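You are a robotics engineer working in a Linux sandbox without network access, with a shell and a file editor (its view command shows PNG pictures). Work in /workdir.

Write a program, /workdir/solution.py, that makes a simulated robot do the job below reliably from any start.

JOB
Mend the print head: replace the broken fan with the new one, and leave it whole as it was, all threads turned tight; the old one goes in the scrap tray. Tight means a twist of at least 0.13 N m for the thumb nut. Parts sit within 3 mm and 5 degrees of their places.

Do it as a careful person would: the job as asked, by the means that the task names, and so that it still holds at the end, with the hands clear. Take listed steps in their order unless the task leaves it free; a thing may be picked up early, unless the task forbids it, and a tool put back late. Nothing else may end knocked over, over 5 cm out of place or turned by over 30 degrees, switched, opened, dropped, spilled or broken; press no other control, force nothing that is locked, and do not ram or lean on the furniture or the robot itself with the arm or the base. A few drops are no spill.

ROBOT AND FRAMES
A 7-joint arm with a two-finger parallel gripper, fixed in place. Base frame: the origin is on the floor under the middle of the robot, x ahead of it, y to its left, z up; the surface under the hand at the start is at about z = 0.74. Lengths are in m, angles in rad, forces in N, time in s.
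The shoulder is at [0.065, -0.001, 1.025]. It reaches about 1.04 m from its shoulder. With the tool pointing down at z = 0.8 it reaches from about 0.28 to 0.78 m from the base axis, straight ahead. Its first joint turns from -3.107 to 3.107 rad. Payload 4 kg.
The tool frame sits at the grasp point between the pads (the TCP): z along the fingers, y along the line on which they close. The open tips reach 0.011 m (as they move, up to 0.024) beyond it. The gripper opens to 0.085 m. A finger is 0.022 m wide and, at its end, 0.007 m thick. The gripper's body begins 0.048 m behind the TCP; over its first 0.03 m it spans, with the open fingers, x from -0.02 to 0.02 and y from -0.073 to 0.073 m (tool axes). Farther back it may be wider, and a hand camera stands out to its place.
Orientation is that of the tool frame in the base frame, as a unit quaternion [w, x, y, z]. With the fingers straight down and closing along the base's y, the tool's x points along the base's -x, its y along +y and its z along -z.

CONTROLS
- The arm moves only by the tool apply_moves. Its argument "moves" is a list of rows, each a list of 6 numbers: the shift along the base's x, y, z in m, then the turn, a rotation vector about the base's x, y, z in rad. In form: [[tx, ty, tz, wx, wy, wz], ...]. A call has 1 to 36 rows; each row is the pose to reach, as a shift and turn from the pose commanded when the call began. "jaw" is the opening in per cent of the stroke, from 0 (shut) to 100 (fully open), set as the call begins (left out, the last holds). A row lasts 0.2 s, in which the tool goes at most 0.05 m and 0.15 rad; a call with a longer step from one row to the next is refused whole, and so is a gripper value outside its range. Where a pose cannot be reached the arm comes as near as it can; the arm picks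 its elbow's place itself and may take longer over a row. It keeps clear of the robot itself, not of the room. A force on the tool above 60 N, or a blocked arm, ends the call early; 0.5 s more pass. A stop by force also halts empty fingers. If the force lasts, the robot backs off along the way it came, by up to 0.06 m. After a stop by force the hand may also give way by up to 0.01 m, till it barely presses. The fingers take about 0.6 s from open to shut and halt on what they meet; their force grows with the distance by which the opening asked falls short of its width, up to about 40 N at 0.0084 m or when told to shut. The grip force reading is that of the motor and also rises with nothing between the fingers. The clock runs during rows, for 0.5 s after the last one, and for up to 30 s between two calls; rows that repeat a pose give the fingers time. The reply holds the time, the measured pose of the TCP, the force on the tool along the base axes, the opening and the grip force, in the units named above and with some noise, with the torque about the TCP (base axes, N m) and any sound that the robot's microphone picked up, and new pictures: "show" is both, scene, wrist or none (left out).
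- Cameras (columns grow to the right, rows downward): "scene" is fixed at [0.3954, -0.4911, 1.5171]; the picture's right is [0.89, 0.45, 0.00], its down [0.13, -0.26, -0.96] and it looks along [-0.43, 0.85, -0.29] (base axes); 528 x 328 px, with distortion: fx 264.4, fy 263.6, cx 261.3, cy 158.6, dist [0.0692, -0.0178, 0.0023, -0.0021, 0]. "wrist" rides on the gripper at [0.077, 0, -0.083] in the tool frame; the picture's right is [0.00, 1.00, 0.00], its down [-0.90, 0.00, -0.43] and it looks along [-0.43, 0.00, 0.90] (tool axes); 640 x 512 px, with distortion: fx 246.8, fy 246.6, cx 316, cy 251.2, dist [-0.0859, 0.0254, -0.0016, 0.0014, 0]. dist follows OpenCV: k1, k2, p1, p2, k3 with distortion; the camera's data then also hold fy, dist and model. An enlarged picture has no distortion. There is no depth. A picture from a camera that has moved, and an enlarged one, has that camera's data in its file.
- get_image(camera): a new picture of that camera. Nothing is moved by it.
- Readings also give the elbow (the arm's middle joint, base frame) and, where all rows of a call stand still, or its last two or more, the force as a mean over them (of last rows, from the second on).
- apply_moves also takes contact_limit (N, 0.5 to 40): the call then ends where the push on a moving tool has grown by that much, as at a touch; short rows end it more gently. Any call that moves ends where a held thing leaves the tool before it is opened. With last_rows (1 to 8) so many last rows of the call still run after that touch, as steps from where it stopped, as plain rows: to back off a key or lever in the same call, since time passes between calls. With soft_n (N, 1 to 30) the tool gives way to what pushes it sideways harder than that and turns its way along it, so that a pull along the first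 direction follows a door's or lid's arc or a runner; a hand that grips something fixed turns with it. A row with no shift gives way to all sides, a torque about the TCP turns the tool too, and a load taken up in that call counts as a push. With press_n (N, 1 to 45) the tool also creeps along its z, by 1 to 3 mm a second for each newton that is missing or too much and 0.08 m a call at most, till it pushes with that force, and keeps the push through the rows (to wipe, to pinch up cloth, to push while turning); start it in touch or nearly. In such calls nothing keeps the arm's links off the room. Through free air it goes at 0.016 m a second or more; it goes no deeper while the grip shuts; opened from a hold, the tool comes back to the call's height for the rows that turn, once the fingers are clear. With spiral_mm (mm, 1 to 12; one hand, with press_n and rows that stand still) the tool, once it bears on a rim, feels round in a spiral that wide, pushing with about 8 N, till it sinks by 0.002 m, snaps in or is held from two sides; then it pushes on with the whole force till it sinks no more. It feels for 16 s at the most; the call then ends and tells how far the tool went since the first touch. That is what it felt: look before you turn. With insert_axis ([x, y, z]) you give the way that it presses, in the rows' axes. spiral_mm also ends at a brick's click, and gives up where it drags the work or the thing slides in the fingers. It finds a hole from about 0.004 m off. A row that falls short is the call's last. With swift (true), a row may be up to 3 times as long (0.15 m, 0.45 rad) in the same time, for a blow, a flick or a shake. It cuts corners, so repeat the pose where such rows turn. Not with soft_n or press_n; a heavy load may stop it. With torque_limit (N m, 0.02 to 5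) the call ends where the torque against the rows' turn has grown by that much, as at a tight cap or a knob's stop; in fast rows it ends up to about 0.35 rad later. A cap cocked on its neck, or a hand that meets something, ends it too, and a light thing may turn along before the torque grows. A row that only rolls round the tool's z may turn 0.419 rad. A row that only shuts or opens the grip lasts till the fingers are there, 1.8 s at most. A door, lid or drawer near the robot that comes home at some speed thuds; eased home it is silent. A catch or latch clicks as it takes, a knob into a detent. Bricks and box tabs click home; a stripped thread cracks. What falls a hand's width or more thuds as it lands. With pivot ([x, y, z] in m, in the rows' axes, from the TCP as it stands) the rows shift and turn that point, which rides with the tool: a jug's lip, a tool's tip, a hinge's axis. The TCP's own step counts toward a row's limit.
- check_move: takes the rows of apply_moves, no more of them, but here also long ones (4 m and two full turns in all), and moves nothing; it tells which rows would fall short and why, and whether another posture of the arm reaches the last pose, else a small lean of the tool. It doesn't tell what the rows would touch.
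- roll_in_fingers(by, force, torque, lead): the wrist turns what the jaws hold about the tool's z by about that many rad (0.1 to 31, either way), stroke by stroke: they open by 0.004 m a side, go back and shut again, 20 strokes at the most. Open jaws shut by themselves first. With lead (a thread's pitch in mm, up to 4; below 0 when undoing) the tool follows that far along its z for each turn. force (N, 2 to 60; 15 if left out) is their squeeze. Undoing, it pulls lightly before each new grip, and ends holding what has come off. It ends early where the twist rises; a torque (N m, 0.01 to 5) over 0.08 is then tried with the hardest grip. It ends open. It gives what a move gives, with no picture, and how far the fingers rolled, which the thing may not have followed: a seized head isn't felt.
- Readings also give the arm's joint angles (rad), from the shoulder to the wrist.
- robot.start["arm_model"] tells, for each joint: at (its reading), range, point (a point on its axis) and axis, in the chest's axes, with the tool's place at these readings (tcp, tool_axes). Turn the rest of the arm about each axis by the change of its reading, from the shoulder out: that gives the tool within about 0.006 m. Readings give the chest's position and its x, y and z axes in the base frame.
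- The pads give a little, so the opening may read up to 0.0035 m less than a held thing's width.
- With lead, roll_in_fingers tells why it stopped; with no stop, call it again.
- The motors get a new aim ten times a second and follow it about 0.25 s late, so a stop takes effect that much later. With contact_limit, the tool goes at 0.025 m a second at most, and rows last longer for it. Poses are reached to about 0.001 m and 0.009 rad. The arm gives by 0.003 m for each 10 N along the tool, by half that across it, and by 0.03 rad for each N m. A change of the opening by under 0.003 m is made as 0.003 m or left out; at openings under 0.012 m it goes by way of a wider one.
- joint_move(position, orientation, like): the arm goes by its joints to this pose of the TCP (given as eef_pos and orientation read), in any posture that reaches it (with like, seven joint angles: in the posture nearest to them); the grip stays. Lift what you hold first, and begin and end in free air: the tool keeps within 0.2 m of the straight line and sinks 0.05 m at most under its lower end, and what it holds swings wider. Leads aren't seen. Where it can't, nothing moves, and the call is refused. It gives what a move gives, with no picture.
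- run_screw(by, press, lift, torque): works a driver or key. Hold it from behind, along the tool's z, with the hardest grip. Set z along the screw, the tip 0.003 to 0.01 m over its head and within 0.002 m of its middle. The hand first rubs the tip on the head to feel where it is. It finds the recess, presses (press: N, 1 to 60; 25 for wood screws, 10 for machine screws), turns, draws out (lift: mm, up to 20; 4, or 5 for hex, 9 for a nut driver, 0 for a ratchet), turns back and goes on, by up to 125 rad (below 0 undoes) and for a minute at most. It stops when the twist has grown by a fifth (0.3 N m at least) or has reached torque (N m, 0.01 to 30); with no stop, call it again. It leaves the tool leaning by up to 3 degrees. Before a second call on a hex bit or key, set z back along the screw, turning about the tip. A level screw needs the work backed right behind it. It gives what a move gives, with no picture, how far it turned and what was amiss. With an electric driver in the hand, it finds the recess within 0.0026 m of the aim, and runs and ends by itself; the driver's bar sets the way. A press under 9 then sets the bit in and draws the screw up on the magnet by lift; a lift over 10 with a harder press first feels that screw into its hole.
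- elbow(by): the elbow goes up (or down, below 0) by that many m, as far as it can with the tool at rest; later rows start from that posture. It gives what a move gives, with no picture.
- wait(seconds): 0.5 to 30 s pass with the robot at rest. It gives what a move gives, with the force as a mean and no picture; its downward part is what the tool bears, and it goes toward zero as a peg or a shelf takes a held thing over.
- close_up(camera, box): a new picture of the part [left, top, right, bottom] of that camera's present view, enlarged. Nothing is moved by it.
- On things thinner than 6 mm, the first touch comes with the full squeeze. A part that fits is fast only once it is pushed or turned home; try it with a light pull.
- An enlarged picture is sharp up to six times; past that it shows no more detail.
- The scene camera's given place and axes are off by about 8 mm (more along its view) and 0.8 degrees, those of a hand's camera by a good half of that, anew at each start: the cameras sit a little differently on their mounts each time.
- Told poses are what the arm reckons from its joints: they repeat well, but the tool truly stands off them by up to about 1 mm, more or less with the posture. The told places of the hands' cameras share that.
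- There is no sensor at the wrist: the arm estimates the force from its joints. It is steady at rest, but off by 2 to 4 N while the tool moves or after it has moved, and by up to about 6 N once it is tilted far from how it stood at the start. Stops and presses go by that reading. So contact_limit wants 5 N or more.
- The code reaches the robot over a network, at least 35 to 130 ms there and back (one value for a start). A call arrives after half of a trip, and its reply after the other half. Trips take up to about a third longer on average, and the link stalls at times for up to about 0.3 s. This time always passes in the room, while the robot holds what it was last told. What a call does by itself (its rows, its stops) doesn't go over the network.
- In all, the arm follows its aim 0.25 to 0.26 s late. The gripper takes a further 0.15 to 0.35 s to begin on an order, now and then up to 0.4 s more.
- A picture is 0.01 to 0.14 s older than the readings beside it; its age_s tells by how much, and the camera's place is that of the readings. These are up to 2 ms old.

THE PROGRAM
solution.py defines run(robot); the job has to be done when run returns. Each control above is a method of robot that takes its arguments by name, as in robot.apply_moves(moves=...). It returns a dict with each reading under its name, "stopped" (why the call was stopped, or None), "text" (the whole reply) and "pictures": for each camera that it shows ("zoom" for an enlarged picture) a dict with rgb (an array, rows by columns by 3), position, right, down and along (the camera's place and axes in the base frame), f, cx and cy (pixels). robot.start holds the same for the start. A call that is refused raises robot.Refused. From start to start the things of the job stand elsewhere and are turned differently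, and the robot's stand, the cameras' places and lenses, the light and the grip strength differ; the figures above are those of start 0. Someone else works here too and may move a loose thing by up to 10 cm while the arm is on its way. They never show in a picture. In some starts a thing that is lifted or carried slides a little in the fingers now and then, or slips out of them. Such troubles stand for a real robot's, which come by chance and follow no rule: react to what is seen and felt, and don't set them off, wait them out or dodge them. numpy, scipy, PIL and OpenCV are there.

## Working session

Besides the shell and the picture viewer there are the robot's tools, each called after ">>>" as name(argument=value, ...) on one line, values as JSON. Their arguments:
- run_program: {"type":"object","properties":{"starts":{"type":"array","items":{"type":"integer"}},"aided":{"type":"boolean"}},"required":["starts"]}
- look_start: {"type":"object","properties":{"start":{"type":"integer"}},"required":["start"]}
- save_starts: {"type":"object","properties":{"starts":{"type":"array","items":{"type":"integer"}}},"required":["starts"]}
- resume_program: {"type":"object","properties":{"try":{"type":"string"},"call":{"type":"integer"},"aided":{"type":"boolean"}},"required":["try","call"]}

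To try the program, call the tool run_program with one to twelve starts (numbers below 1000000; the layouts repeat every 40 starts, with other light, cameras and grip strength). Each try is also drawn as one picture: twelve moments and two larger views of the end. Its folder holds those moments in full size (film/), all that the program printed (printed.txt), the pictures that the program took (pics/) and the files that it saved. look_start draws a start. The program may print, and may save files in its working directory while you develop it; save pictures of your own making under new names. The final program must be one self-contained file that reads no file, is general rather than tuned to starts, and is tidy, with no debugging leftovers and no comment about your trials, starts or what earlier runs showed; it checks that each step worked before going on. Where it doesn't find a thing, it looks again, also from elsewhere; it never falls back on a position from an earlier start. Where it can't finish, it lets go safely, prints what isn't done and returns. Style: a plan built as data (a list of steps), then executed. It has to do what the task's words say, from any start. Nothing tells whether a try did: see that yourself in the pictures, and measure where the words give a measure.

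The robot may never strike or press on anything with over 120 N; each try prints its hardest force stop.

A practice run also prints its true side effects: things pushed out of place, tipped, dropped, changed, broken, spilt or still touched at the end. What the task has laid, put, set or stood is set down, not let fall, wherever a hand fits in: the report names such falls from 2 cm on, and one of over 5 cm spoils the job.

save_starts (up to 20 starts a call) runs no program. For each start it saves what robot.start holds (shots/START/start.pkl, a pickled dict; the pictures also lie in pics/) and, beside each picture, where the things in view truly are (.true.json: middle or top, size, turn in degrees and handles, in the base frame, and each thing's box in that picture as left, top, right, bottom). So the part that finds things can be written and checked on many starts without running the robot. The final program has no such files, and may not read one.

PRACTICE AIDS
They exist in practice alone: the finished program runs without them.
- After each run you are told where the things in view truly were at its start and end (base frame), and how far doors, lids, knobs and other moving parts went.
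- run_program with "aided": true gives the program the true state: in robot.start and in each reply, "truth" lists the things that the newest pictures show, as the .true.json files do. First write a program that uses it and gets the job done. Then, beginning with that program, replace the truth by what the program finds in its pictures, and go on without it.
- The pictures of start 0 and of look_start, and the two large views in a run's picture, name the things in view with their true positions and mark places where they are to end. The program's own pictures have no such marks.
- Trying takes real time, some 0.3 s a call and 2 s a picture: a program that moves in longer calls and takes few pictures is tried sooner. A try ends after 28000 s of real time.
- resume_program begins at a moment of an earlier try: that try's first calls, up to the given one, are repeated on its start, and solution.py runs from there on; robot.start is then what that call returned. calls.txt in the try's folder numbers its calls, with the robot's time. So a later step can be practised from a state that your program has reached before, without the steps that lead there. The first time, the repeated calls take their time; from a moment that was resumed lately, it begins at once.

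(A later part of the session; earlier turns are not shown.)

```bash
cd /workdir && sed -n 450,869p src/c_job.py
```

```text
                    if ((abs(x) < 8 * MM) & (z + tip_depth(hold.width) > 3.5 * MM)).any():
                        yield cost + 40 * (shallow + 2 * abs(leeway).sum()), Grasp(moved, hold)

    def best_grasp(self, part):
        if self.on_studs(part):
            yaw = self.work_yaw(part.turn)
            hold = part.holds[0]
            pose = Pose.of(*part.pose.p, yaw - hold.frame.yaw)
            if part.shape.symmetry:
                pose = Pose.of(*pose.p, nearest(part.pose.yaw, pose.yaw, QUARTER))
            return Grasp(self.gripping(pose, hold), hold)
        best, least = None, 20.0
        for cost, grasp in sorted(self.grasps(part), key=lambda entry: entry[0]):
            if cost < least:
                points = hand_points(grasp.hold.width + JAW_SLACK)
                cost += self.drawbacks(part, grasp.hand, points, part.bottom(part.pose))
            if cost < least:
                best, least = grasp, cost
        if best is None:
            raise Failure(f"the fingers cannot get at the {part.name}")
        return best

    def approach(self, part):
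        """Brings the open hand over a part and measures it from there. Returns the grasp."""
        for _ in range(5):
            self.find(part)
            planned, hold = self.best_grasp(part)
            self.travel(planned.backed(HOVER), hold.width + JAW_SLACK)
            grip = part.pose.inverse() * planned
            if self.confirm(part):
                hand = part.pose * grip
                if apart(hand.p, planned.p) < 4 * MM and np.trace(hand.R.T @ planned.R) > 2.97:
                    return Grasp(hand, hold)
        raise Trouble(f"the {part.name} is not where it was seen")

    def straddle(self, part, hand):
        """Lowers the open fingers round a part."""
        self.shunned.append(hand)
        self.arm.settle(hand.backed(0.02))
        touched = self.arm.feel(-hand.R[:, 2] * 0.02, 8, step=0.005)
        if touched and hand.local(self.arm.hand.p)[2] > 2.5 * MM:
            if part.tumbled:
                part.lose(part.pose)
            raise Trouble(f"the fingers met something on the way to the {part.name}")
        self.shunned.pop()

    def pick_up(self, part):
        hand, hold = self.approach(part)
        if part.shape is NUT and self.on_studs(part):
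            self.unscrew(part)
            return
        height = 0.01 + (STUD_TOP - self.head.local(part.pose.p)[2] if self.on_studs(part) else 0)
        self.straddle(part, hand)
        self.arm.jaw(0)
        for _ in range(2):
            # Closing centres the part but may wedge it askew; it rights itself as the jaws ease.
            self.arm.jaw(self.arm.width + 4 * MM)
            self.arm.jaw(0)
            if self.arm.width < hold.width + 0.8 * MM:
                break
        self.held, self.hold, self.grip = part, hold, self.arm.hand.inverse() * part.pose
        if abs(self.arm.width - hold.width) > 3 * MM or self.arm.feel(UP * max(height, 0.01), 20):
            self.shunned.append(hand)
            self.let_go(part.pose)
            part.lose(part.pose)
            raise Trouble(f"the {part.name} did not come up in the fingers")
        self.check_hold()

    def well_held(self):
        """Whether the held part is gripped the way it has to be for the studs."""
        ridden_up = self.grip.p[2] + tip_depth(self.hold.width) > 2 * MM
        return self.hold.proper and self.grip.tilt < 0.12 and not ridden_up

    def take(self, part):
        """Gets a part squarely into the hand, setting it down and gripping it anew as needed."""
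        for _ in range(5):
            if self.held is not part:
                self.pick_up(part)
            if self.well_held():
                return
            self.park()
        raise Trouble(f"the {part.name} does not come upright")

    def let_go(self, pose):
        """Opens the fingers and draws them off the held part, which is at the pose."""
        part, self.held = self.held, None
        if pose.tilt < (0.5 if part.shape.symmetry else 0.2):
            part.place(Pose.of(*pose(part.shape.centre)[:2], part.bottom(pose), pose.yaw))
        else:
            part.lose(pose)
        self.arm.jaw(max(self.arm.width, self.hold.width) + JAW_SLACK)
        self.arm.shift(self.arm.hand.R[:, 2] * HOVER)

    def putting(self, point):
        """The hand's pose that brings the held part down on a point as upright as can be."""
        part, best, least = self.held, None, np.inf
        points = hand_points(self.hold.width + JAW_SLACK)
        level = np.clip(-np.arctan2(self.grip.R[0, 2], self.grip.R[2, 2]), PITCHES[0], PITCHES[-1])
        for pitch in (level, *PITCHES):
            for turn in spread(2.1, 0.3):
                hand = Pose.of(yaw=self.work_yaw(part.turn) + turn, pitch=pitch)
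                pose = hand * self.grip
                lowest = min(part.bottom(pose), hand(points)[:, 2].min() - MM)
                hand = hand.shifted(point - [*pose(part.shape.centre)[:2], lowest])
                cost = 2 * pose.tilt + 0.1 * abs(pitch) + 40 * (part.bottom(pose) - lowest)
                if cost < least and self.arm.reaches(hand):
                    cost += self.drawbacks(part, hand, points, point[2])
                    if cost < least:
                        best, least = hand, cost
        if best is None:
            raise Failure(f"the place for the {part.name} is out of reach")
        return best

    def lower(self, hand, height):
        """Lowers the hand from a height over a pose until it bears. Returns how high it stayed."""
        if not self.arm.feel(-UP * (height + 4 * MM), 6, step=0.003):
            self.arm.feel(-UP * 5 * MM, 6, step=0.002)
        self.check_hold()
        return self.arm.hand.p[2] - hand.p[2]

    def set_down(self, point):
        self.measure_grip()
        hand = self.putting(point)
        self.travel(hand.raised(0.02))
        stayed = self.lower(hand, 0.02)
        if stayed > 0.013:
            self.shunned.append(hand)
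            raise Trouble(f"something is in the way of the {self.held.name}")
        # The squeeze is eased first: a part that has ridden up between the pads slides down them.
        self.arm.jaw(self.arm.width)
        pose = hand * self.grip
        self.let_go(pose.raised(point[2] - self.held.bottom(pose)))

    def park(self):
        """Sets the held part down on a bare place of the mat."""
        part = self.held
        for _ in range(3):
            point = self.free_spot(part, 0.032 if self.well_held() else 0.06,
                                   self.arm.shoulder, self.arm.span - 0.03)
            self.travel(self.putting(point).raised(0.055))
            view = self.eye.wide(self.load())
            patch = flat_grid(part.shape.radius + 0.01, 3 * MM)
            patch = point + patch[apart(patch, 0) < patch.max()]
            if (view.sees(patch) & ~self.bench.shows_mat(view, patch)).mean() < 0.06:
                break
            self.map_bench()
        self.set_down(point)
        if not part.missing:
            self.confirm(part)

    def over_studs(self, part, height, yaw):
        """Lowers the held part toward a height on the studs until it bears on something.

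        Returns how high over that it stayed.
        """
        seat = self.seat(part)
        drop = STUD_TOP + 6 * MM - height
        pose = Pose.of(*seat.p[:2], self.head.p[2] + height, yaw + self.grip.yaw)
        if part.shape.symmetry:
            pose = Pose.of(*pose.p, nearest(seat.yaw, pose.yaw, QUARTER))
        self.travel((pose * self.grip.inverse()).raised(drop + 8 * MM))
        if not self.measure_grip() or not self.well_held():
            self.park()
            raise Trouble(f"the {part.name} has shifted in the fingers")
        hand = pose * self.grip.inverse()
        self.arm.settle(hand.raised(drop))
        return hand, self.lower(hand, drop)

    # ---- the threads

    def around(self, nut, yaw, lift):
        """The hand's state with the fingers round a nut that is so far up its stud."""
        pose = Pose.of(*self.seat(nut).raised(lift).p, yaw)
        return self.arm.state(self.gripping(pose, nut.holds[0]))

    def stroke_yaws(self):
        """The ends of the stroke in which the fingers clear the guard's knob."""
        middle = self.work_yaw(QUARTER / 2)
        return middle - STROKE / 2, middle + STROKE / 2

    def stroke(self, nut, yaw, lifts, shut, pull=0.0):
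        """Shuts or opens the jaws, then turns the hand about a stud to a yaw."""
        yaws = np.linspace(self.arm.aim[3], yaw, 7)
        states = [self.around(nut, *row) for row in zip(yaws, np.linspace(*lifts, 7))]
        if np.linalg.norm((self.arm.aim - states[0])[:3]) < 0.3 * MM:
            del states[0]
        if pull:
            states.append(states[-1] + [0, 0, pull, 0, 0, 0])
        self.arm.move([self.arm.aim, *states], 0 if shut else NUT_OPENING)

    def engage(self, nut, yaw):
        """Puts the open fingers round a nut that was just measured on its stud."""
        lift = max(self.lift(nut), 0.0)
        hand = pose_at(self.around(nut, yaw, lift))
        self.travel(hand.raised(0.02), NUT_OPENING)
        self.straddle(nut, hand)
        return lift

    def unscrew(self, nut):
        """Turns a nut off its stud, with a light pull after each stroke, and lifts it."""
        low, high = self.stroke_yaws()
        lift = self.engage(nut, low)
        for count in range(40):
            height = self.arm.hand.p[2]
            lifts = lift, max(lift, min(lift + STROKE_LEAD, 5.4 * MM))
            self.stroke(nut, high, lifts, shut=True, pull=2 * MM)
            lift = lifts[1]
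            loose = self.arm.hand.p[2] - height > 1.3 * MM or (lift > 5.3 * MM and count % 3 == 0)
            if loose and not self.arm.feel(UP * 0.012, 12):
                self.held, self.hold = nut, nut.holds[0]
                self.grip = self.gripping(Pose.of(), self.hold).inverse()
                self.check_hold()
                return
            self.stroke(nut, low, (lift, lift), shut=False)
        raise Trouble(f"the {nut.name} does not come off")

    def start_thread(self, nut):
        """Sets the held nut on its stud so that the thread holds it."""
        _, stayed = self.over_studs(nut, THREAD_START, self.stroke_yaws()[1])
        if stayed > 0.8 * MM or nut.balked:
            self.arm.feel_for_hole()
        start, stud = pose_at(self.arm.aim), self.seat(nut).p
        turns = [start.turned(-UP * angle, stud) for angle in np.linspace(0, STROKE, 12)]
        self.arm.move([self.arm.state(pose.raised(-0.8 * MM)) for pose in turns])
        self.check_hold()
        nut.balked = apart(start(self.grip.p), stud) > 4 * MM or not self.arm.tug()
        if nut.balked:
            raise Trouble(f"the {nut.name} does not catch the thread")
        self.let_go(self.seat(nut).raised(THREAD_START - nut.seat.p[2]))

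    def run_down(self, nut):
        """Turns a nut down its stud until it is about to meet the guard."""
        low, high = self.stroke_yaws()
        lift = self.engage(nut, high)
        for _ in range(int(min(lift, 5 * MM) / STROKE_LEAD)):
            self.stroke(nut, low, (lift, lift - STROKE_LEAD), shut=True)
            lift -= STROKE_LEAD
            self.stroke(nut, high, (lift, lift), shut=False)
        self.arm.shift(UP * HOVER)
        nut.place(self.seat(nut).raised(lift))

    def wrench(self, nut):
        """One slow tightening stroke. Tells if the nut stood still all through it.

        The pads then ride over its ridges, which forces the jaws apart at even
        intervals and takes a twist well over the one asked for.
        """
        low, high = self.stroke_yaws()
        yaws, widths = np.linspace(high, low, 13), []
        self.arm.move([self.around(nut, high, 0)] * 2, 0)
        for yaw in yaws:
            self.arm.move([self.around(nut, yaw, 0)])
            if abs(self.arm.width - nut.holds[0].width) > 3 * MM:
                raise Trouble(f"the fingers missed the {nut.name}")
            widths.append(self.arm.width)
        self.stroke(nut, high, (0, 0), shut=False)
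        waves = np.c_[np.ones(len(yaws)), np.cos(NUT_RIDGES * yaws), np.sin(NUT_RIDGES * yaws)]
        ripple = waves @ np.linalg.lstsq(waves, widths, rcond=None)[0]
        return np.ptp(ripple) > 0.5 * MM and np.std(widths - ripple) < 0.6 * np.std(ripple)


# ----------------------------------------------------------------- the job

class Job(Handler):
    """The steps of the plan. Each goes on from whatever state the parts are in."""

    def put_aside(self, name):
        part = self.parts[name]
        for _ in range(4):
            if self.held is not part:
                self.find(part)
                if not part.tumbled and part.pose.p[2] < self.head.p[2] + 2 * MM:
                    return
                self.pick_up(part)
            self.park()
        raise Trouble(f"the {part.name} does not come to lie flat")

    def scrap(self, name):
        fan, tray = self.parts[name], self.tray
        if self.held is not fan:
            self.find(fan)
        if not self.in_tray(fan):
            self.take(fan)
            for _ in range(4):
                self.find(tray)
                self.travel(self.putting(tray.pose([0, 0, 4 * MM])).raised(0.075))
                if self.confirm(tray, 0.018):
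                    self.set_down(tray.pose([0, 0, 4 * MM]))
                    break
        self.check_scrap(fan)

    def check_scrap(self, fan):
        self.look_at(self.tray.pose.p, 0.11, ahead=0)
        if not self.confirm(self.tray, 0.018):
            self.find(self.tray)
        if self.held is fan or fan.missing or not self.confirm(fan) or not self.in_tray(fan):
            raise Trouble(f"the {fan.name} is not seen in the scrap tray")

    def mount(self, name):
        part = self.parts[name]
        if self.held is not part:
            self.find(part)
        if not self.on_studs(part) or self.lift(part) > 1.5 * MM:
            self.take(part)
            hand, stayed = self.over_studs(part, part.seat.p[2], self.work_yaw(part.turn))
            length = STUD_TOP - part.seat.p[2]
            if stayed > 0.6 * length:
                self.arm.feel_for_hole()
                stayed = self.lower(hand, self.arm.hand.p[2] - hand.p[2])
            if stayed > 0.6 * length:
                raise Trouble(f"the {part.name} does not go on the studs")
            self.let_go((hand * self.grip).upright())
        else:
            self.approach(part)
        if not self.confirm(part) or abs(self.lift(part)) > 1.5 * MM:
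            raise Trouble(f"the {part.name} does not sit flat on the head")

    def screw_on(self, name):
        nut = self.parts[name]
        if self.held is not nut:
            self.find(nut)
        if not self.on_studs(nut):
            self.take(nut)
            self.start_thread(nut)
        self.approach(nut)
        while self.on_studs(nut) and self.lift(nut) > 1.5 * MM:
            before = self.lift(nut)
            self.run_down(nut)
            self.approach(nut)
            if self.on_studs(nut) and self.lift(nut) > max(before - 1.5 * MM, 1.5 * MM):
                self.unscrew(nut)
        if not self.on_studs(nut):
            raise Trouble(f"the {nut.name} did not run down its stud")

    def tighten(self, name):
        nut = self.parts[name]
        self.screw_on(name)
        self.engage(nut, self.stroke_yaws()[1])
        if not any(self.wrench(nut) for _ in range(16)):
            raise Trouble(f"the {nut.name} does not get tight")
        self.arm.shift(UP * HOVER)

    def inspect(self, *names):
        self.look_at(self.seat(self.parts["guard"]).p, 0.07, self.work_yaw(-QUARTER / 2), ahead=0)
        for part in (self.parts[name] for name in names):
            if not self.confirm(part) or abs(self.lift(part)) > 1.5 * MM:
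                raise Failure(f"the {part.name} is not seen in its place")

    def withdraw(self):
        self.look_at(self.head.p, 0.22, ahead=0.08)

    def recover(self):
        """Notes a lost part and draws the hand clear, leaving behind what sticks on the studs."""
        if self.held and self.arm.width < self.hold.width / 3:
            self.held.lose(self.arm.hand * self.grip)
            self.held = None
        elif not self.held and self.arm.reading["finger_force"] > 5:
            self.arm.jaw(self.arm.width + JAW_SLACK)
        if self.arm.feel(self.arm.hand.R[:, 2] * 0.02, 15) and self.held:
            pose = self.arm.hand * self.grip
            if apart(pose.p, self.seat(self.held).p) < 3 * MM:
                self.let_go(pose)

    def give_up(self):
        """Sets down what the hand holds and takes the hand away."""
        self.recover()
        if self.held:
            self.park()
        if self.head:
            self.withdraw()


Step = namedtuple("Step", "what action arguments")

PLAN = [
    Step("find the print head", Job.find_head, ()),
    Step("measure the print head", Job.measure_head, ()),
    Step("find the scrap tray and the new fan", Job.survey, ("scrap tray", "new fan")),
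    Step("take off the front thumb nut", Job.put_aside, ("front nut",)),
    Step("take off the rear thumb nut", Job.put_aside, ("rear nut",)),
    Step("take off the fan guard", Job.put_aside, ("guard",)),
    Step("put the broken fan in the scrap tray", Job.scrap, ("broken fan",)),
    Step("put the new fan on the studs", Job.mount, ("new fan",)),
    Step("put the fan guard back", Job.mount, ("guard",)),
    Step("screw on the front thumb nut", Job.screw_on, ("front nut",)),
    Step("screw on the rear thumb nut", Job.screw_on, ("rear nut",)),
    Step("tighten the front thumb nut", Job.tighten, ("front nut",)),
    Step("tighten the rear thumb nut", Job.tighten, ("rear nut",)),
    Step("check that the broken fan is in the tray", Job.scrap, ("broken fan",)),
    Step("check the print head", Job.inspect, ("front nut", "rear nut")),
    Step("take the hand away", Job.withdraw, ()),
]
ATTEMPTS = 8


def perform(job, step):
    for attempt in range(ATTEMPTS):
        try:
            if attempt:
                job.recover()
            return step.action(job, *step.arguments)
        except (Trouble, job.robot.Refused) as trouble:
            print(f"{step.what}: {trouble}")
    raise Failure("every attempt failed")


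def run(robot):
    job = Job(robot)
    for index, step in enumerate(PLAN):
        try:
            perform(job, step)
        except Failure as failure:
            print(f"Stopped: {failure}.")
            print("Not done: " + "; ".join(left.what for left in PLAN[index:]) + ".")
            try:
                job.give_up()
            except (Trouble, Failure, robot.Refused) as trouble:
                print(f"The hand could not be cleared: {trouble}.")
            return
    print("The print head is mended.")
```

```bash
cd /workdir && cat dev/ev.py; python3 dev/ev.py 035_start48 | cut -c1-220 | head -150
```

```text
import sys,re
# vision and planning events only
for run in sys.argv[1].split(','):
    print('#####',run); cur=0
    a=int(sys.argv[2]) if len(sys.argv)>2 else 0; b=int(sys.argv[3]) if len(sys.argv)>3 else 10**9
    for l in open(f'runs/{run}/log.txt'):
        m=re.match(r'\s*#(\d+)',l)
        if m: cur=int(m.group(1)); continue
        if a<=cur<=b and 'mount [' not in l and 'HEAD' not in l: print(cur,re.sub(r'\s+',' ',l).replace('[ ','[').replace('array','')[:230])
##### 035_start48
0 == find the print head (t=0, call 0) 
6 == measure the print head (t=15, call 6) 
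19 == find the scrap tray and the new fan (t=32, call 19) 
23  fit v011 TRAY share=0.96 [-338.6 -32. -0.1] yaw=-166.1 tilt=0.5 
23  fit v011 TRAY share=0.96 [-338.6 -32. -0.1] yaw=-166.1 tilt=0.5 
24  fit v012 NEW_FAN share=1.00 [-192.1 -85.5 0.2] yaw=70.5 tilt=0.0 
24  fit v012 NEW_FAN share=1.00 [-192.1 -85.4 0.2] yaw=70.5 tilt=0.0 
26 == take off the front thumb nut (t=42, call 26) 
28  fit v014 NUT share=0.98 [-20. -20. 64.2] yaw=-0.2 tilt=0.2 
91  putting front nut at [-120. 0. 0.] yaw-easy=-1.06 pitch=-0.00 part tilt=0.00 
94  fit v016 NUT share=0.97 [-120. 0.5 53.7] yaw=-141.6 tilt=0.1 in hand [-0.1 0. -27.7] tilt=0.4 (was [0. 0. -25.9]) 
94  fit v016 NUT share=0.98 [-120. 0.5 53.7] yaw=-141.6 tilt=0.1 in hand [-0.1 0.1 -27.8] tilt=0.4 (was [0. 0. -25.9]) 
94  fit v016 NUT share=0.87 [-117.7 2.2 56.9] yaw=-141.0 tilt=1.7 in hand [-2.9 0.1 -24.6] tilt=1.5 (was [0. 0. -25.9]) 
94  putting front nut at [-120. 0. 0.] yaw-easy=-1.06 pitch=0.01 part tilt=0.00 
100  fit v017 NUT share=1.00 [-120.1 0.7 0.4] yaw=-140.8 tilt=0.0 
100  fit v017 NUT share=1.00 [-120.1 0.7 0.4] yaw=-140.2 tilt=0.0 
100 == take off the rear thumb nut (t=221, call 100) 
102  fit v018 NUT share=0.84 [20.2 20. 63.1] yaw=-0.1 tilt=0.1 
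161  putting rear nut at [-120. -56. -0.] yaw-easy=-1.08 pitch=-0.00 part tilt=0.00 
164  fit v020 NUT share=0.97 [-119.9 -56.3 55.1] yaw=-141.6 tilt=0.7 in hand [0.4 0.1 -26.4] tilt=0.9 (was [0. 0. -25.9]) 
164  fit v020 NUT share=0.97 [-119.9 -56.3 55.2] yaw=-141.5 tilt=0.7 in hand [0.4 0.1 -26.3] tilt=0.9 (was [0. 0. -25.9]) 
164  fit v020 NUT share=0.97 [-120.3 -56.7 54.3] yaw=-141.8 tilt=0.5 in hand [1. 0.2 -27.2] tilt=0.7 (was [0. 0. -25.9]) 
164  putting rear nut at [-120. -56. -0.] yaw-easy=-1.08 pitch=0.01 part tilt=0.01 
165 >> take off the rear thumb nut: stopped in row 3: the held thing left the tool; the commanded pose is now the measured one 
169  glimpse v022 NUT at [-154. -81.7 7.4] share=0.95 merit=34 [-152.5 -81. 0. ] yaw=46.2 tilt=3.6 
170  glimpse v023 NUT at [-206.4 -88.9 22. ] share=0.53 merit=7 [-214. -82.2 25.5] yaw=-61.9 tilt=107.6 
171  glimpse v024 NUT at [-187.5 -100.7 22. ] share=0.48 merit=7 [-187.7 -108.4 24.1] yaw=75.4 tilt=97.2 
172  glimpse v025 NUT at [-206.4 -92.4 22. ] share=0.60 merit=10 [-200.4 -91.2 17.1] yaw=58.9 tilt=55.8 
173  glimpse v026 NUT at [-194.6 -100.7 22. ] share=0.66 merit=10 [-204.5 -99.3 21.5] yaw=45.2 tilt=103.6 
174  glimpse v027 NUT at [-403.9 1.3 16.1] share=0.40 merit=5 [-402.2 -3.8 12. ] yaw=32.1 tilt=62.8 
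175  glimpse v028 NUT at [-302.6 26.4 22. ] share=0.00 merit=0 [-310.7 30.9 24.9] yaw=158.7 tilt=112.5 
180  examine [22, 29, 30] NUT share=0.90 merit=86 [-152.3 -81. -1.3] yaw=51.7 tilt=6.8 centre=[-153.1 -81.4 6.2] | truth [] 
180 == take off the fan guard (t=405, call 180) 
183  fit v031 GUARD share=0.93 [-0.4 -0.5 58.8] yaw=0.1 tilt=0.5 
189  putting guard at [-136. 72. -0.] yaw-easy=-0.95 pitch=-0.00 part tilt=0.00 
192  fit v033 GUARD share=0.85 [-135.6 72.2 55.5] yaw=0.0 tilt=0.7 in hand [-0.8 -0.1 -28.1] tilt=0.8 (was [0.1 -0.2 -29.4]) 
192  fit v033 GUARD share=0.71 [-137.5 70.1 49.7] yaw=-0.3 tilt=6.3 in hand [2.1 -0. -34. ] tilt=6.3 (was [0.1 -0.2 -29.4]) 
192  fit v033 GUARD share=0.77 [-136.3 71.3 53. ] yaw=-0.3 tilt=2.8 in hand [0.4 0. -30.7] tilt=2.8 (was [0.1 -0.2 -29.4]) 
192  putting guard at [-136. 72. -0.] yaw-easy=-0.95 pitch=-0.00 part tilt=0.01 
198  fit v034 GUARD share=0.90 [-136. 73. 0.4] yaw=-0.5 tilt=0.1 
198  fit v034 GUARD share=0.90 [-136. 73. 0.4] yaw=-0.5 tilt=0.1 
198 == put the broken fan in the scrap tray (t=433, call 198) 
200  fit v035 OLD_FAN share=0.93 [-0.2 0.2 44.5] yaw=-0.1 tilt=0.2 
206  putting broken fan at [-338.6 -32. 3.9] yaw-easy=-0.87 pitch=0.01 part tilt=0.00 
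208  fit v036 TRAY share=0.87 [-336.6 -33.3 0.3] yaw=-166.0 tilt=0.3 
208  fit v036 TRAY share=0.87 [-336.6 -33.3 0.3] yaw=-166.0 tilt=0.3 
209  fit v037 OLD_FAN share=0.98 [-337.9 -32.2 78.2] yaw=-17.5 tilt=0.1 in hand [0.4 0.7 -23.2] tilt=0.5 (was [0.4 -0. -23. ]) 
209  fit v037 OLD_FAN share=0.98 [-337.9 -32.2 78.2] yaw=-17.5 tilt=0.1 in hand [0.4 0.7 -23.2] tilt=0.5 (was [0.4 -0. -23. ]) 
209  fit v037 OLD_FAN share=1.00 [-338.1 -33.2 77.3] yaw=-17.5 tilt=0.9 in hand [1.4 0.7 -24.1] tilt=1.3 (was [0.4 -0. -23. ]) 
209  putting broken fan at [-336.6 -33.3 4.3] yaw-easy=-0.87 pitch=0.01 part tilt=0.00 
216  fit v038 TRAY share=0.79 [-336.8 -33.5 0.4] yaw=-166.1 tilt=0.4 
216  fit v038 TRAY share=0.79 [-336.8 -33.5 0.4] yaw=-166.1 tilt=0.4 
217  fit v039 OLD_FAN share=1.00 [-336.8 -32.8 4.4] yaw=-17.4 tilt=0.0 
217  fit v039 OLD_FAN share=1.00 [-336.8 -32.8 4.4] yaw=-17.4 tilt=0.0 
217 == put the new fan on the studs (t=462, call 217) 
217  grasp new fan w=50 yaw-easy=0.88 pitch=0.00 roll=-0.00 part tilt=0.00 
219  fit v040 NEW_FAN share=0.95 [-191.6 -85.8 0.5] yaw=70.5 tilt=0.0 
219  fit v040 NEW_FAN share=0.95 [-191.6 -85.8 0.5] yaw=70.5 tilt=0.0 
228  fit v041 NEW_FAN share=0.92 [0.7 0.6 84.2] yaw=0.1 tilt=0.4 in hand [-0.7 0.6 -22.9] tilt=0.4 (was [0.1 -0. -22.8]) 
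228  fit v041 NEW_FAN share=0.92 [0.7 0.6 84.2] yaw=0.1 tilt=0.4 in hand [-0.7 0.6 -23. ] tilt=0.4 (was [0.1 -0. -22.8]) 
228  fit v041 NEW_FAN share=0.93 [0.7 0.8 84.4] yaw=0.1 tilt=0.3 in hand [-0.8 0.6 -22.8] tilt=0.3 (was [0.1 -0. -22.8]) 
233  fit v042 NEW_FAN share=0.93 [-0.1 0.2 44.3] yaw=0.2 tilt=0.1 
233 == put the fan guard back (t=486, call 233) 
233  grasp guard w=14 yaw-easy=-0.96 pitch=-0.00 roll=-0.00 part tilt=0.00 
235  fit v043 GUARD share=0.90 [-135.7 72.7 0.5] yaw=-0.5 tilt=0.1 
235  fit v043 GUARD share=0.90 [-135.7 72.7 0.5] yaw=-0.5 tilt=0.1 
245 >> put the fan guard back: the guard did not come up in the fingers 
249  glimpse v045 GUARD at [-181.2 128.6 3. ] share=0.97 merit=69 [-181.9 129.1 2. ] yaw=96.3 tilt=2.2 
254  examine [45, 46, 47] GUARD share=0.92 merit=188 [-182.4 129.2 0.5] yaw=96.5 tilt=1.4 centre=[-182.4 129.2 3.5] | truth [] 
254  grasp guard w=14 yaw-easy=-2.46 pitch=-0.00 roll=0.00 part tilt=0.00 
257  fit v048 GUARD share=0.82 [-182.6 129.3 0.6] yaw=96.6 tilt=0.1 
257  fit v048 GUARD share=0.82 [-182.6 129.3 0.6] yaw=96.6 tilt=0.1 
266  fit v049 GUARD share=0.81 [-0.6 0.3 84.2] yaw=179.8 tilt=1.8 in hand [0.9 -0.1 -29.3] tilt=1.8 (was [0.6 0.3 -29.1]) 
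266  fit v049 GUARD share=0.79 [-0.8 -0. 83.5] yaw=179.8 tilt=1.1 in hand [1.3 -0.1 -30.1] tilt=1.1 (was [0.6 0.3 -29.1]) 
266  fit v049 GUARD share=0.79 [-0.8 -0. 83.5] yaw=179.8 tilt=1.1 in hand [1.3 -0.1 -30.1] tilt=1.1 (was [0.6 0.3 -29.1]) 
273  fit v050 GUARD share=0.88 [0.1 0.6 58.9] yaw=-179.6 tilt=1.4 
273 == screw on the front thumb nut (t=550, call 273) 
273  grasp front nut w=19 yaw-easy=0.53 pitch=-0.00 roll=-0.00 part tilt=0.00 
275  fit v051 NUT share=1.00 [-119.6 0.6 0.6] yaw=-141.1 tilt=0.1 
275  fit v051 NUT share=1.00 [-119.6 0.5 0.6] yaw=-143.4 tilt=0.1 
283  fit v052 NUT share=1.00 [-19.6 -20.1 83.5] yaw=175.0 tilt=0.9 in hand [0.8 0.8 -27.1] tilt=1.0 (was [0.5 0.1 -26.1]) 
283  fit v052 NUT share=1.00 [-19.6 -20.2 83.5] yaw=175.0 tilt=0.8 in hand [0.8 0.8 -27.2] tilt=0.9 (was [0.5 0.1 -26.1]) 
283  fit v052 NUT share=0.98 [-19.6 -18.3 85.5] yaw=175.0 tilt=0.9 in hand [-1. 0.7 -25.2] tilt=0.7 (was [0.5 0.1 -26.1]) 
293  fit v053 NUT share=1.00 [-20.1 -20. 67.9] yaw=0.0 tilt=0.2 
356  fit v054 NUT share=0.98 [-20. -20. 63.8] yaw=0.1 tilt=0.5 
356 == screw on the rear thumb nut (t=724, call 356) 
356  grasp rear nut w=19 yaw-easy=-1.34 pitch=0.12 roll=0.00 part tilt=0.12 
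358  fit v055 NUT share=1.00 [-152.3 -81.2 -1.3] yaw=-149.1 tilt=6.9 
358  fit v055 NUT share=1.00 [-152.4 -81.2 -1.4] yaw=-147.6 tilt=6.9 
369  fit v056 NUT share=0.89 [20.7 20.2 84.2] yaw=-95.2 tilt=4.1 in hand [-0.5 0.3 -27.9] tilt=3.8 (was [-0.4 -0.5 -27.5]) 
369  fit v056 NUT share=0.89 [20.7 20.2 84.2] yaw=-95.2 tilt=4.1 in hand [-0.5 0.3 -27.9] tilt=3.8 (was [-0.4 -0.5 -27.5]) 
369  fit v056 NUT share=0.90 [20.4 24.3 88.7] yaw=-95.1 tilt=8.6 in hand [-4.5 -0.3 -23.5] tilt=8.3 (was [-0.4 -0.5 -27.5]) 
375 >> screw on the rear thumb nut: the rear nut does not catch the thread 
378  fit v057 NUT share=0.84 [19.8 20.4 84.2] yaw=-95.0 tilt=0.4 in hand [-0.3 -0.1 -28.3] tilt=3.9 (was [-0.5 0.3 -27.9]) 
378  fit v057 NUT share=0.84 [19.8 20.4 84.2] yaw=-95.0 tilt=0.4 in hand [-0.3 -0.1 -28.3] tilt=3.9 (was [-0.5 0.3 -27.9]) 
378  fit v057 NUT share=0.63 [19.2 14.2 78.7] yaw=-95.0 tilt=4.4 in hand [5.5 -0.2 -34.2] tilt=0.9 (was [-0.5 0.3 -27.9]) 
387 >> screw on the rear thumb nut: the rear nut does not catch the thread 
390  fit v058 NUT share=0.89 [20.5 20.8 87.6] yaw=-95.1 tilt=0.4 in hand [-0.5 1. -25.1] tilt=4.1 (was [-0.3 -0.1 -28.3]) 
390  fit v058 NUT share=0.89 [20.5 20.8 87.6] yaw=-95.1 tilt=0.4 in hand [-0.5 1. -25. ] tilt=4.2 (was [-0.3 -0.1 -28.3]) 
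390  fit v058 NUT share=0.86 [20.7 22.5 89.4] yaw=-95.0 tilt=1.3 in hand [-2.2 1. -23.2] tilt=5.0 (was [-0.3 -0.1 -28.3]) 
400 >> screw on the rear thumb nut: the rear nut does not catch the thread 
403  fit v059 NUT share=0.85 [20.1 20. 84.9] yaw=-94.8 tilt=0.0 in hand [-0.4 0.4 -24.9] tilt=4.0 (was [-0.5 1. -25.1]) 
403  fit v059 NUT share=0.85 [20.1 20. 84.9] yaw=-94.8 tilt=0.0 in hand [-0.4 0.4 -24.9] tilt=4.0 (was [-0.5 1. -25.1]) 
403  fit v059 NUT share=0.82 [20.1 21.7 86.4] yaw=-94.2 tilt=1.2 in hand [-2. 0.2 -23.2] tilt=5.1 (was [-0.5 1. -25.1]) 
411 >> screw on the rear thumb nut: the rear nut does not catch the thread 
414  fit v060 NUT share=0.87 [20. 19.9 84.8] yaw=-95.3 tilt=0.3 in hand [-0.4 0.5 -24.9] tilt=4.0 (was [-0.4 0.4 -24.9]) 
414  fit v060 NUT share=0.87 [20. 19.9 84.8] yaw=-95.3 tilt=0.3 in hand [-0.4 0.5 -24.9] tilt=4.0 (was [-0.4 0.4 -24.9]) 
414  fit v060 NUT share=0.84 [20.1 20.8 85.7] yaw=-95.2 tilt=0.5 in hand [-1.3 0.5 -23.9] tilt=4.5 (was [-0.4 0.4 -24.9]) 
428  fit v061 NUT share=0.60 [20.1 20.1 62. ] yaw=0.0 tilt=1.1 
431  glimpse v063 NUT at [13.2 -10.4 69.6] share=0.58 merit=7 [5.3 -0.1 68. ] yaw=-128.9 tilt=98.3 
432  glimpse v064 NUT at [-12.2 -9.3 69.6] share=0.48 merit=9 [-14.4 -3.9 73.6] yaw=165.7 tilt=125.9 
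433  glimpse v065 NUT at [12.1 13.6 69.6] share=0.71 merit=19 [15.7 19.2 72.4] yaw=50.9 tilt=22.0 
434  glimpse v066 NUT at [13.2 -6.8 69.6] share=0.63 merit=9 [14.4 -12.7 63.4] yaw=60.3 tilt=82.7 
435  glimpse v067 NUT at [-316.7 -40.9 26.8] share=0.27 merit=3 [-328.9 -48.1 28.8] yaw=89.5 tilt=110.0 
436  glimpse v068 NUT at [-140.8 -151. 7.4] share=0.47 merit=6 [-143.6 -140.5 8.9] yaw=84.0 tilt=95.2 
441  examine [65, 69, 70] NUT share=0.73 merit=62 [16.2 19.8 64.4] yaw=55.9 tilt=16.8 centre=[18.3 20.3 71.5] | truth [] 
441  placed rear nut [19.5 20.6 76.9] yaw=-42.2 tilt=178.3 
441  grasp rear nut w=19 yaw-easy=2.53 pitch=-0.70 roll=-0.03 part tilt=3.11 
444  fit v071 NUT share=0.86 [18.2 19. 77.4] yaw=-36.4 tilt=178.4 
444  fit v071 NUT share=0.96 [18.1 18.8 77.5] yaw=-47.9 tilt=178.4 
444  placed rear nut [18.1 18.8 77.5] yaw=-47.9 tilt=178.4 
444 >> screw on the rear thumb nut: the rear nut did not run down its stud 
445  grasp rear nut w=19 yaw-easy=2.42 pitch=-0.70 roll=-0.03 part tilt=3.11 
447  fit v072 NUT share=1.00 [17.4 18. 77.9] yaw=-40.2 tilt=178.5 
447  fit v072 NUT share=1.00 [17.3 17.9 78. ] yaw=-42.9 tilt=178.5 
447  placed rear nut [17.4 18. 77.9] yaw=-40.2 tilt=178.5 
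456  putting rear nut at [-148. 0. 0.] yaw-easy=-1.46 pitch=0.90 part tilt=1.54 
460  fit v074 NUT share=0.88 [-153.5 -1.2 73.6] yaw=-68.2 tilt=87.6 in hand [-5.7 -0. -17.1] tilt=139.0 (was [-5.2 0.6 -14.9]) 
460  fit v074 NUT share=0.88 [-153.5 -1.2 73.6] yaw=-68.5 tilt=87.6 in hand [-5.7 -0. -17.1] tilt=139.0 (was [-5.2 0.6 -14.9]) 
460  fit v074 NUT share=0.92 [-154.9 -1.6 77.6] yaw=-67.0 tilt=84.1 in hand [-7.9 -0.3 -13.5] tilt=135.5 (was [-5.2 0.6 -14.9]) 
460  putting rear nut at [-148. 0. 0.] yaw-easy=-1.46 pitch=0.90 part tilt=1.53 
469  glimpse v076 NUT at [-149.3 0.3 7.5] share=0.98 merit=31 [-154.5 -1.9 15.6] yaw=20.0 tilt=88.4 
470  glimpse v077 NUT at [-23.3 48.4 35.7] share=0.15 merit=3 [-31.8 43.8 34.8] yaw=21.7 tilt=67.6 
471  glimpse v078 NUT at [-25.1 60.3 38.6] share=0.19 merit=4 [-19.8 66.3 41.6] yaw=-32.3 tilt=108.2 
472  glimpse v079 NUT at [7.4 11.2 69.8] share=0.41 merit=5 [7.2 9.4 65. ] yaw=31.9 tilt=47.5 
473  glimpse v080 NUT at [6.1 -12.5 69.8] share=0.26 merit=3 [7.6 -23. 71. ] yaw=90.2 tilt=105.1 
474  glimpse v081 NUT at [-395.1 1.4 29.7] share=0.51 merit=6 [-399.5 -3.6 36.6] yaw=-13.3 tilt=139.8 
475  glimpse v082 NUT at [-382.7 -90. 18.1] share=0.70 merit=9 [-380. -84.5 15. ] yaw=31.6 tilt=62.9 
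480  examine [76, 83, 84] NUT share=0.96 merit=103 [-154.4 -2.3 10.8] yaw=19.1 tilt=90.0 centre=[-147.3 0.1 10.8] | truth [] 
480  placed rear nut [-154.4 -2.3 10.8] yaw=19.1 tilt=90.0 
480  grasp rear nut w=19 yaw-easy=-1.44 pitch=-0.10 roll=0.00 part tilt=1.57 
484  fit v085 NUT share=1.00 [-154.3 -2.3 10.6] yaw=19.4 tilt=90.0 
484  fit v085 NUT share=1.00 [-154.3 -2.3 10.6] yaw=19.4 tilt=90.0 
484  placed rear nut [-154.3 -2.3 10.6] yaw=19.4 tilt=90.0 
493  putting rear nut at [-148. 0. 0.] yaw-easy=-1.74 pitch=1.00 part tilt=0.47 
496  fit v087 NUT share=1.00 [-151.1 0.6 60.1] yaw=4.1 tilt=26.6 in hand [9. 0. -19.2] tilt=83.9 (was [8.1 0.6 -18.1]) 
496  fit v087 NUT share=1.00 [-151.1 0.6 60.1] yaw=4.1 tilt=26.6 in hand [9. 0. -19.2] tilt=83.9 (was [8.1 0.6 -18.1]) 
496  fit v087 NUT share=1.00 [-151.5 0.6 61.3] yaw=4.1 tilt=26.7 in hand [8.2 0. -18.3] tilt=83.9 (was [8.1 0.6 -18.1]) 
496  putting rear nut at [-148. 0. 0.] yaw-easy=-1.74 pitch=1.00 part tilt=0.46 
```

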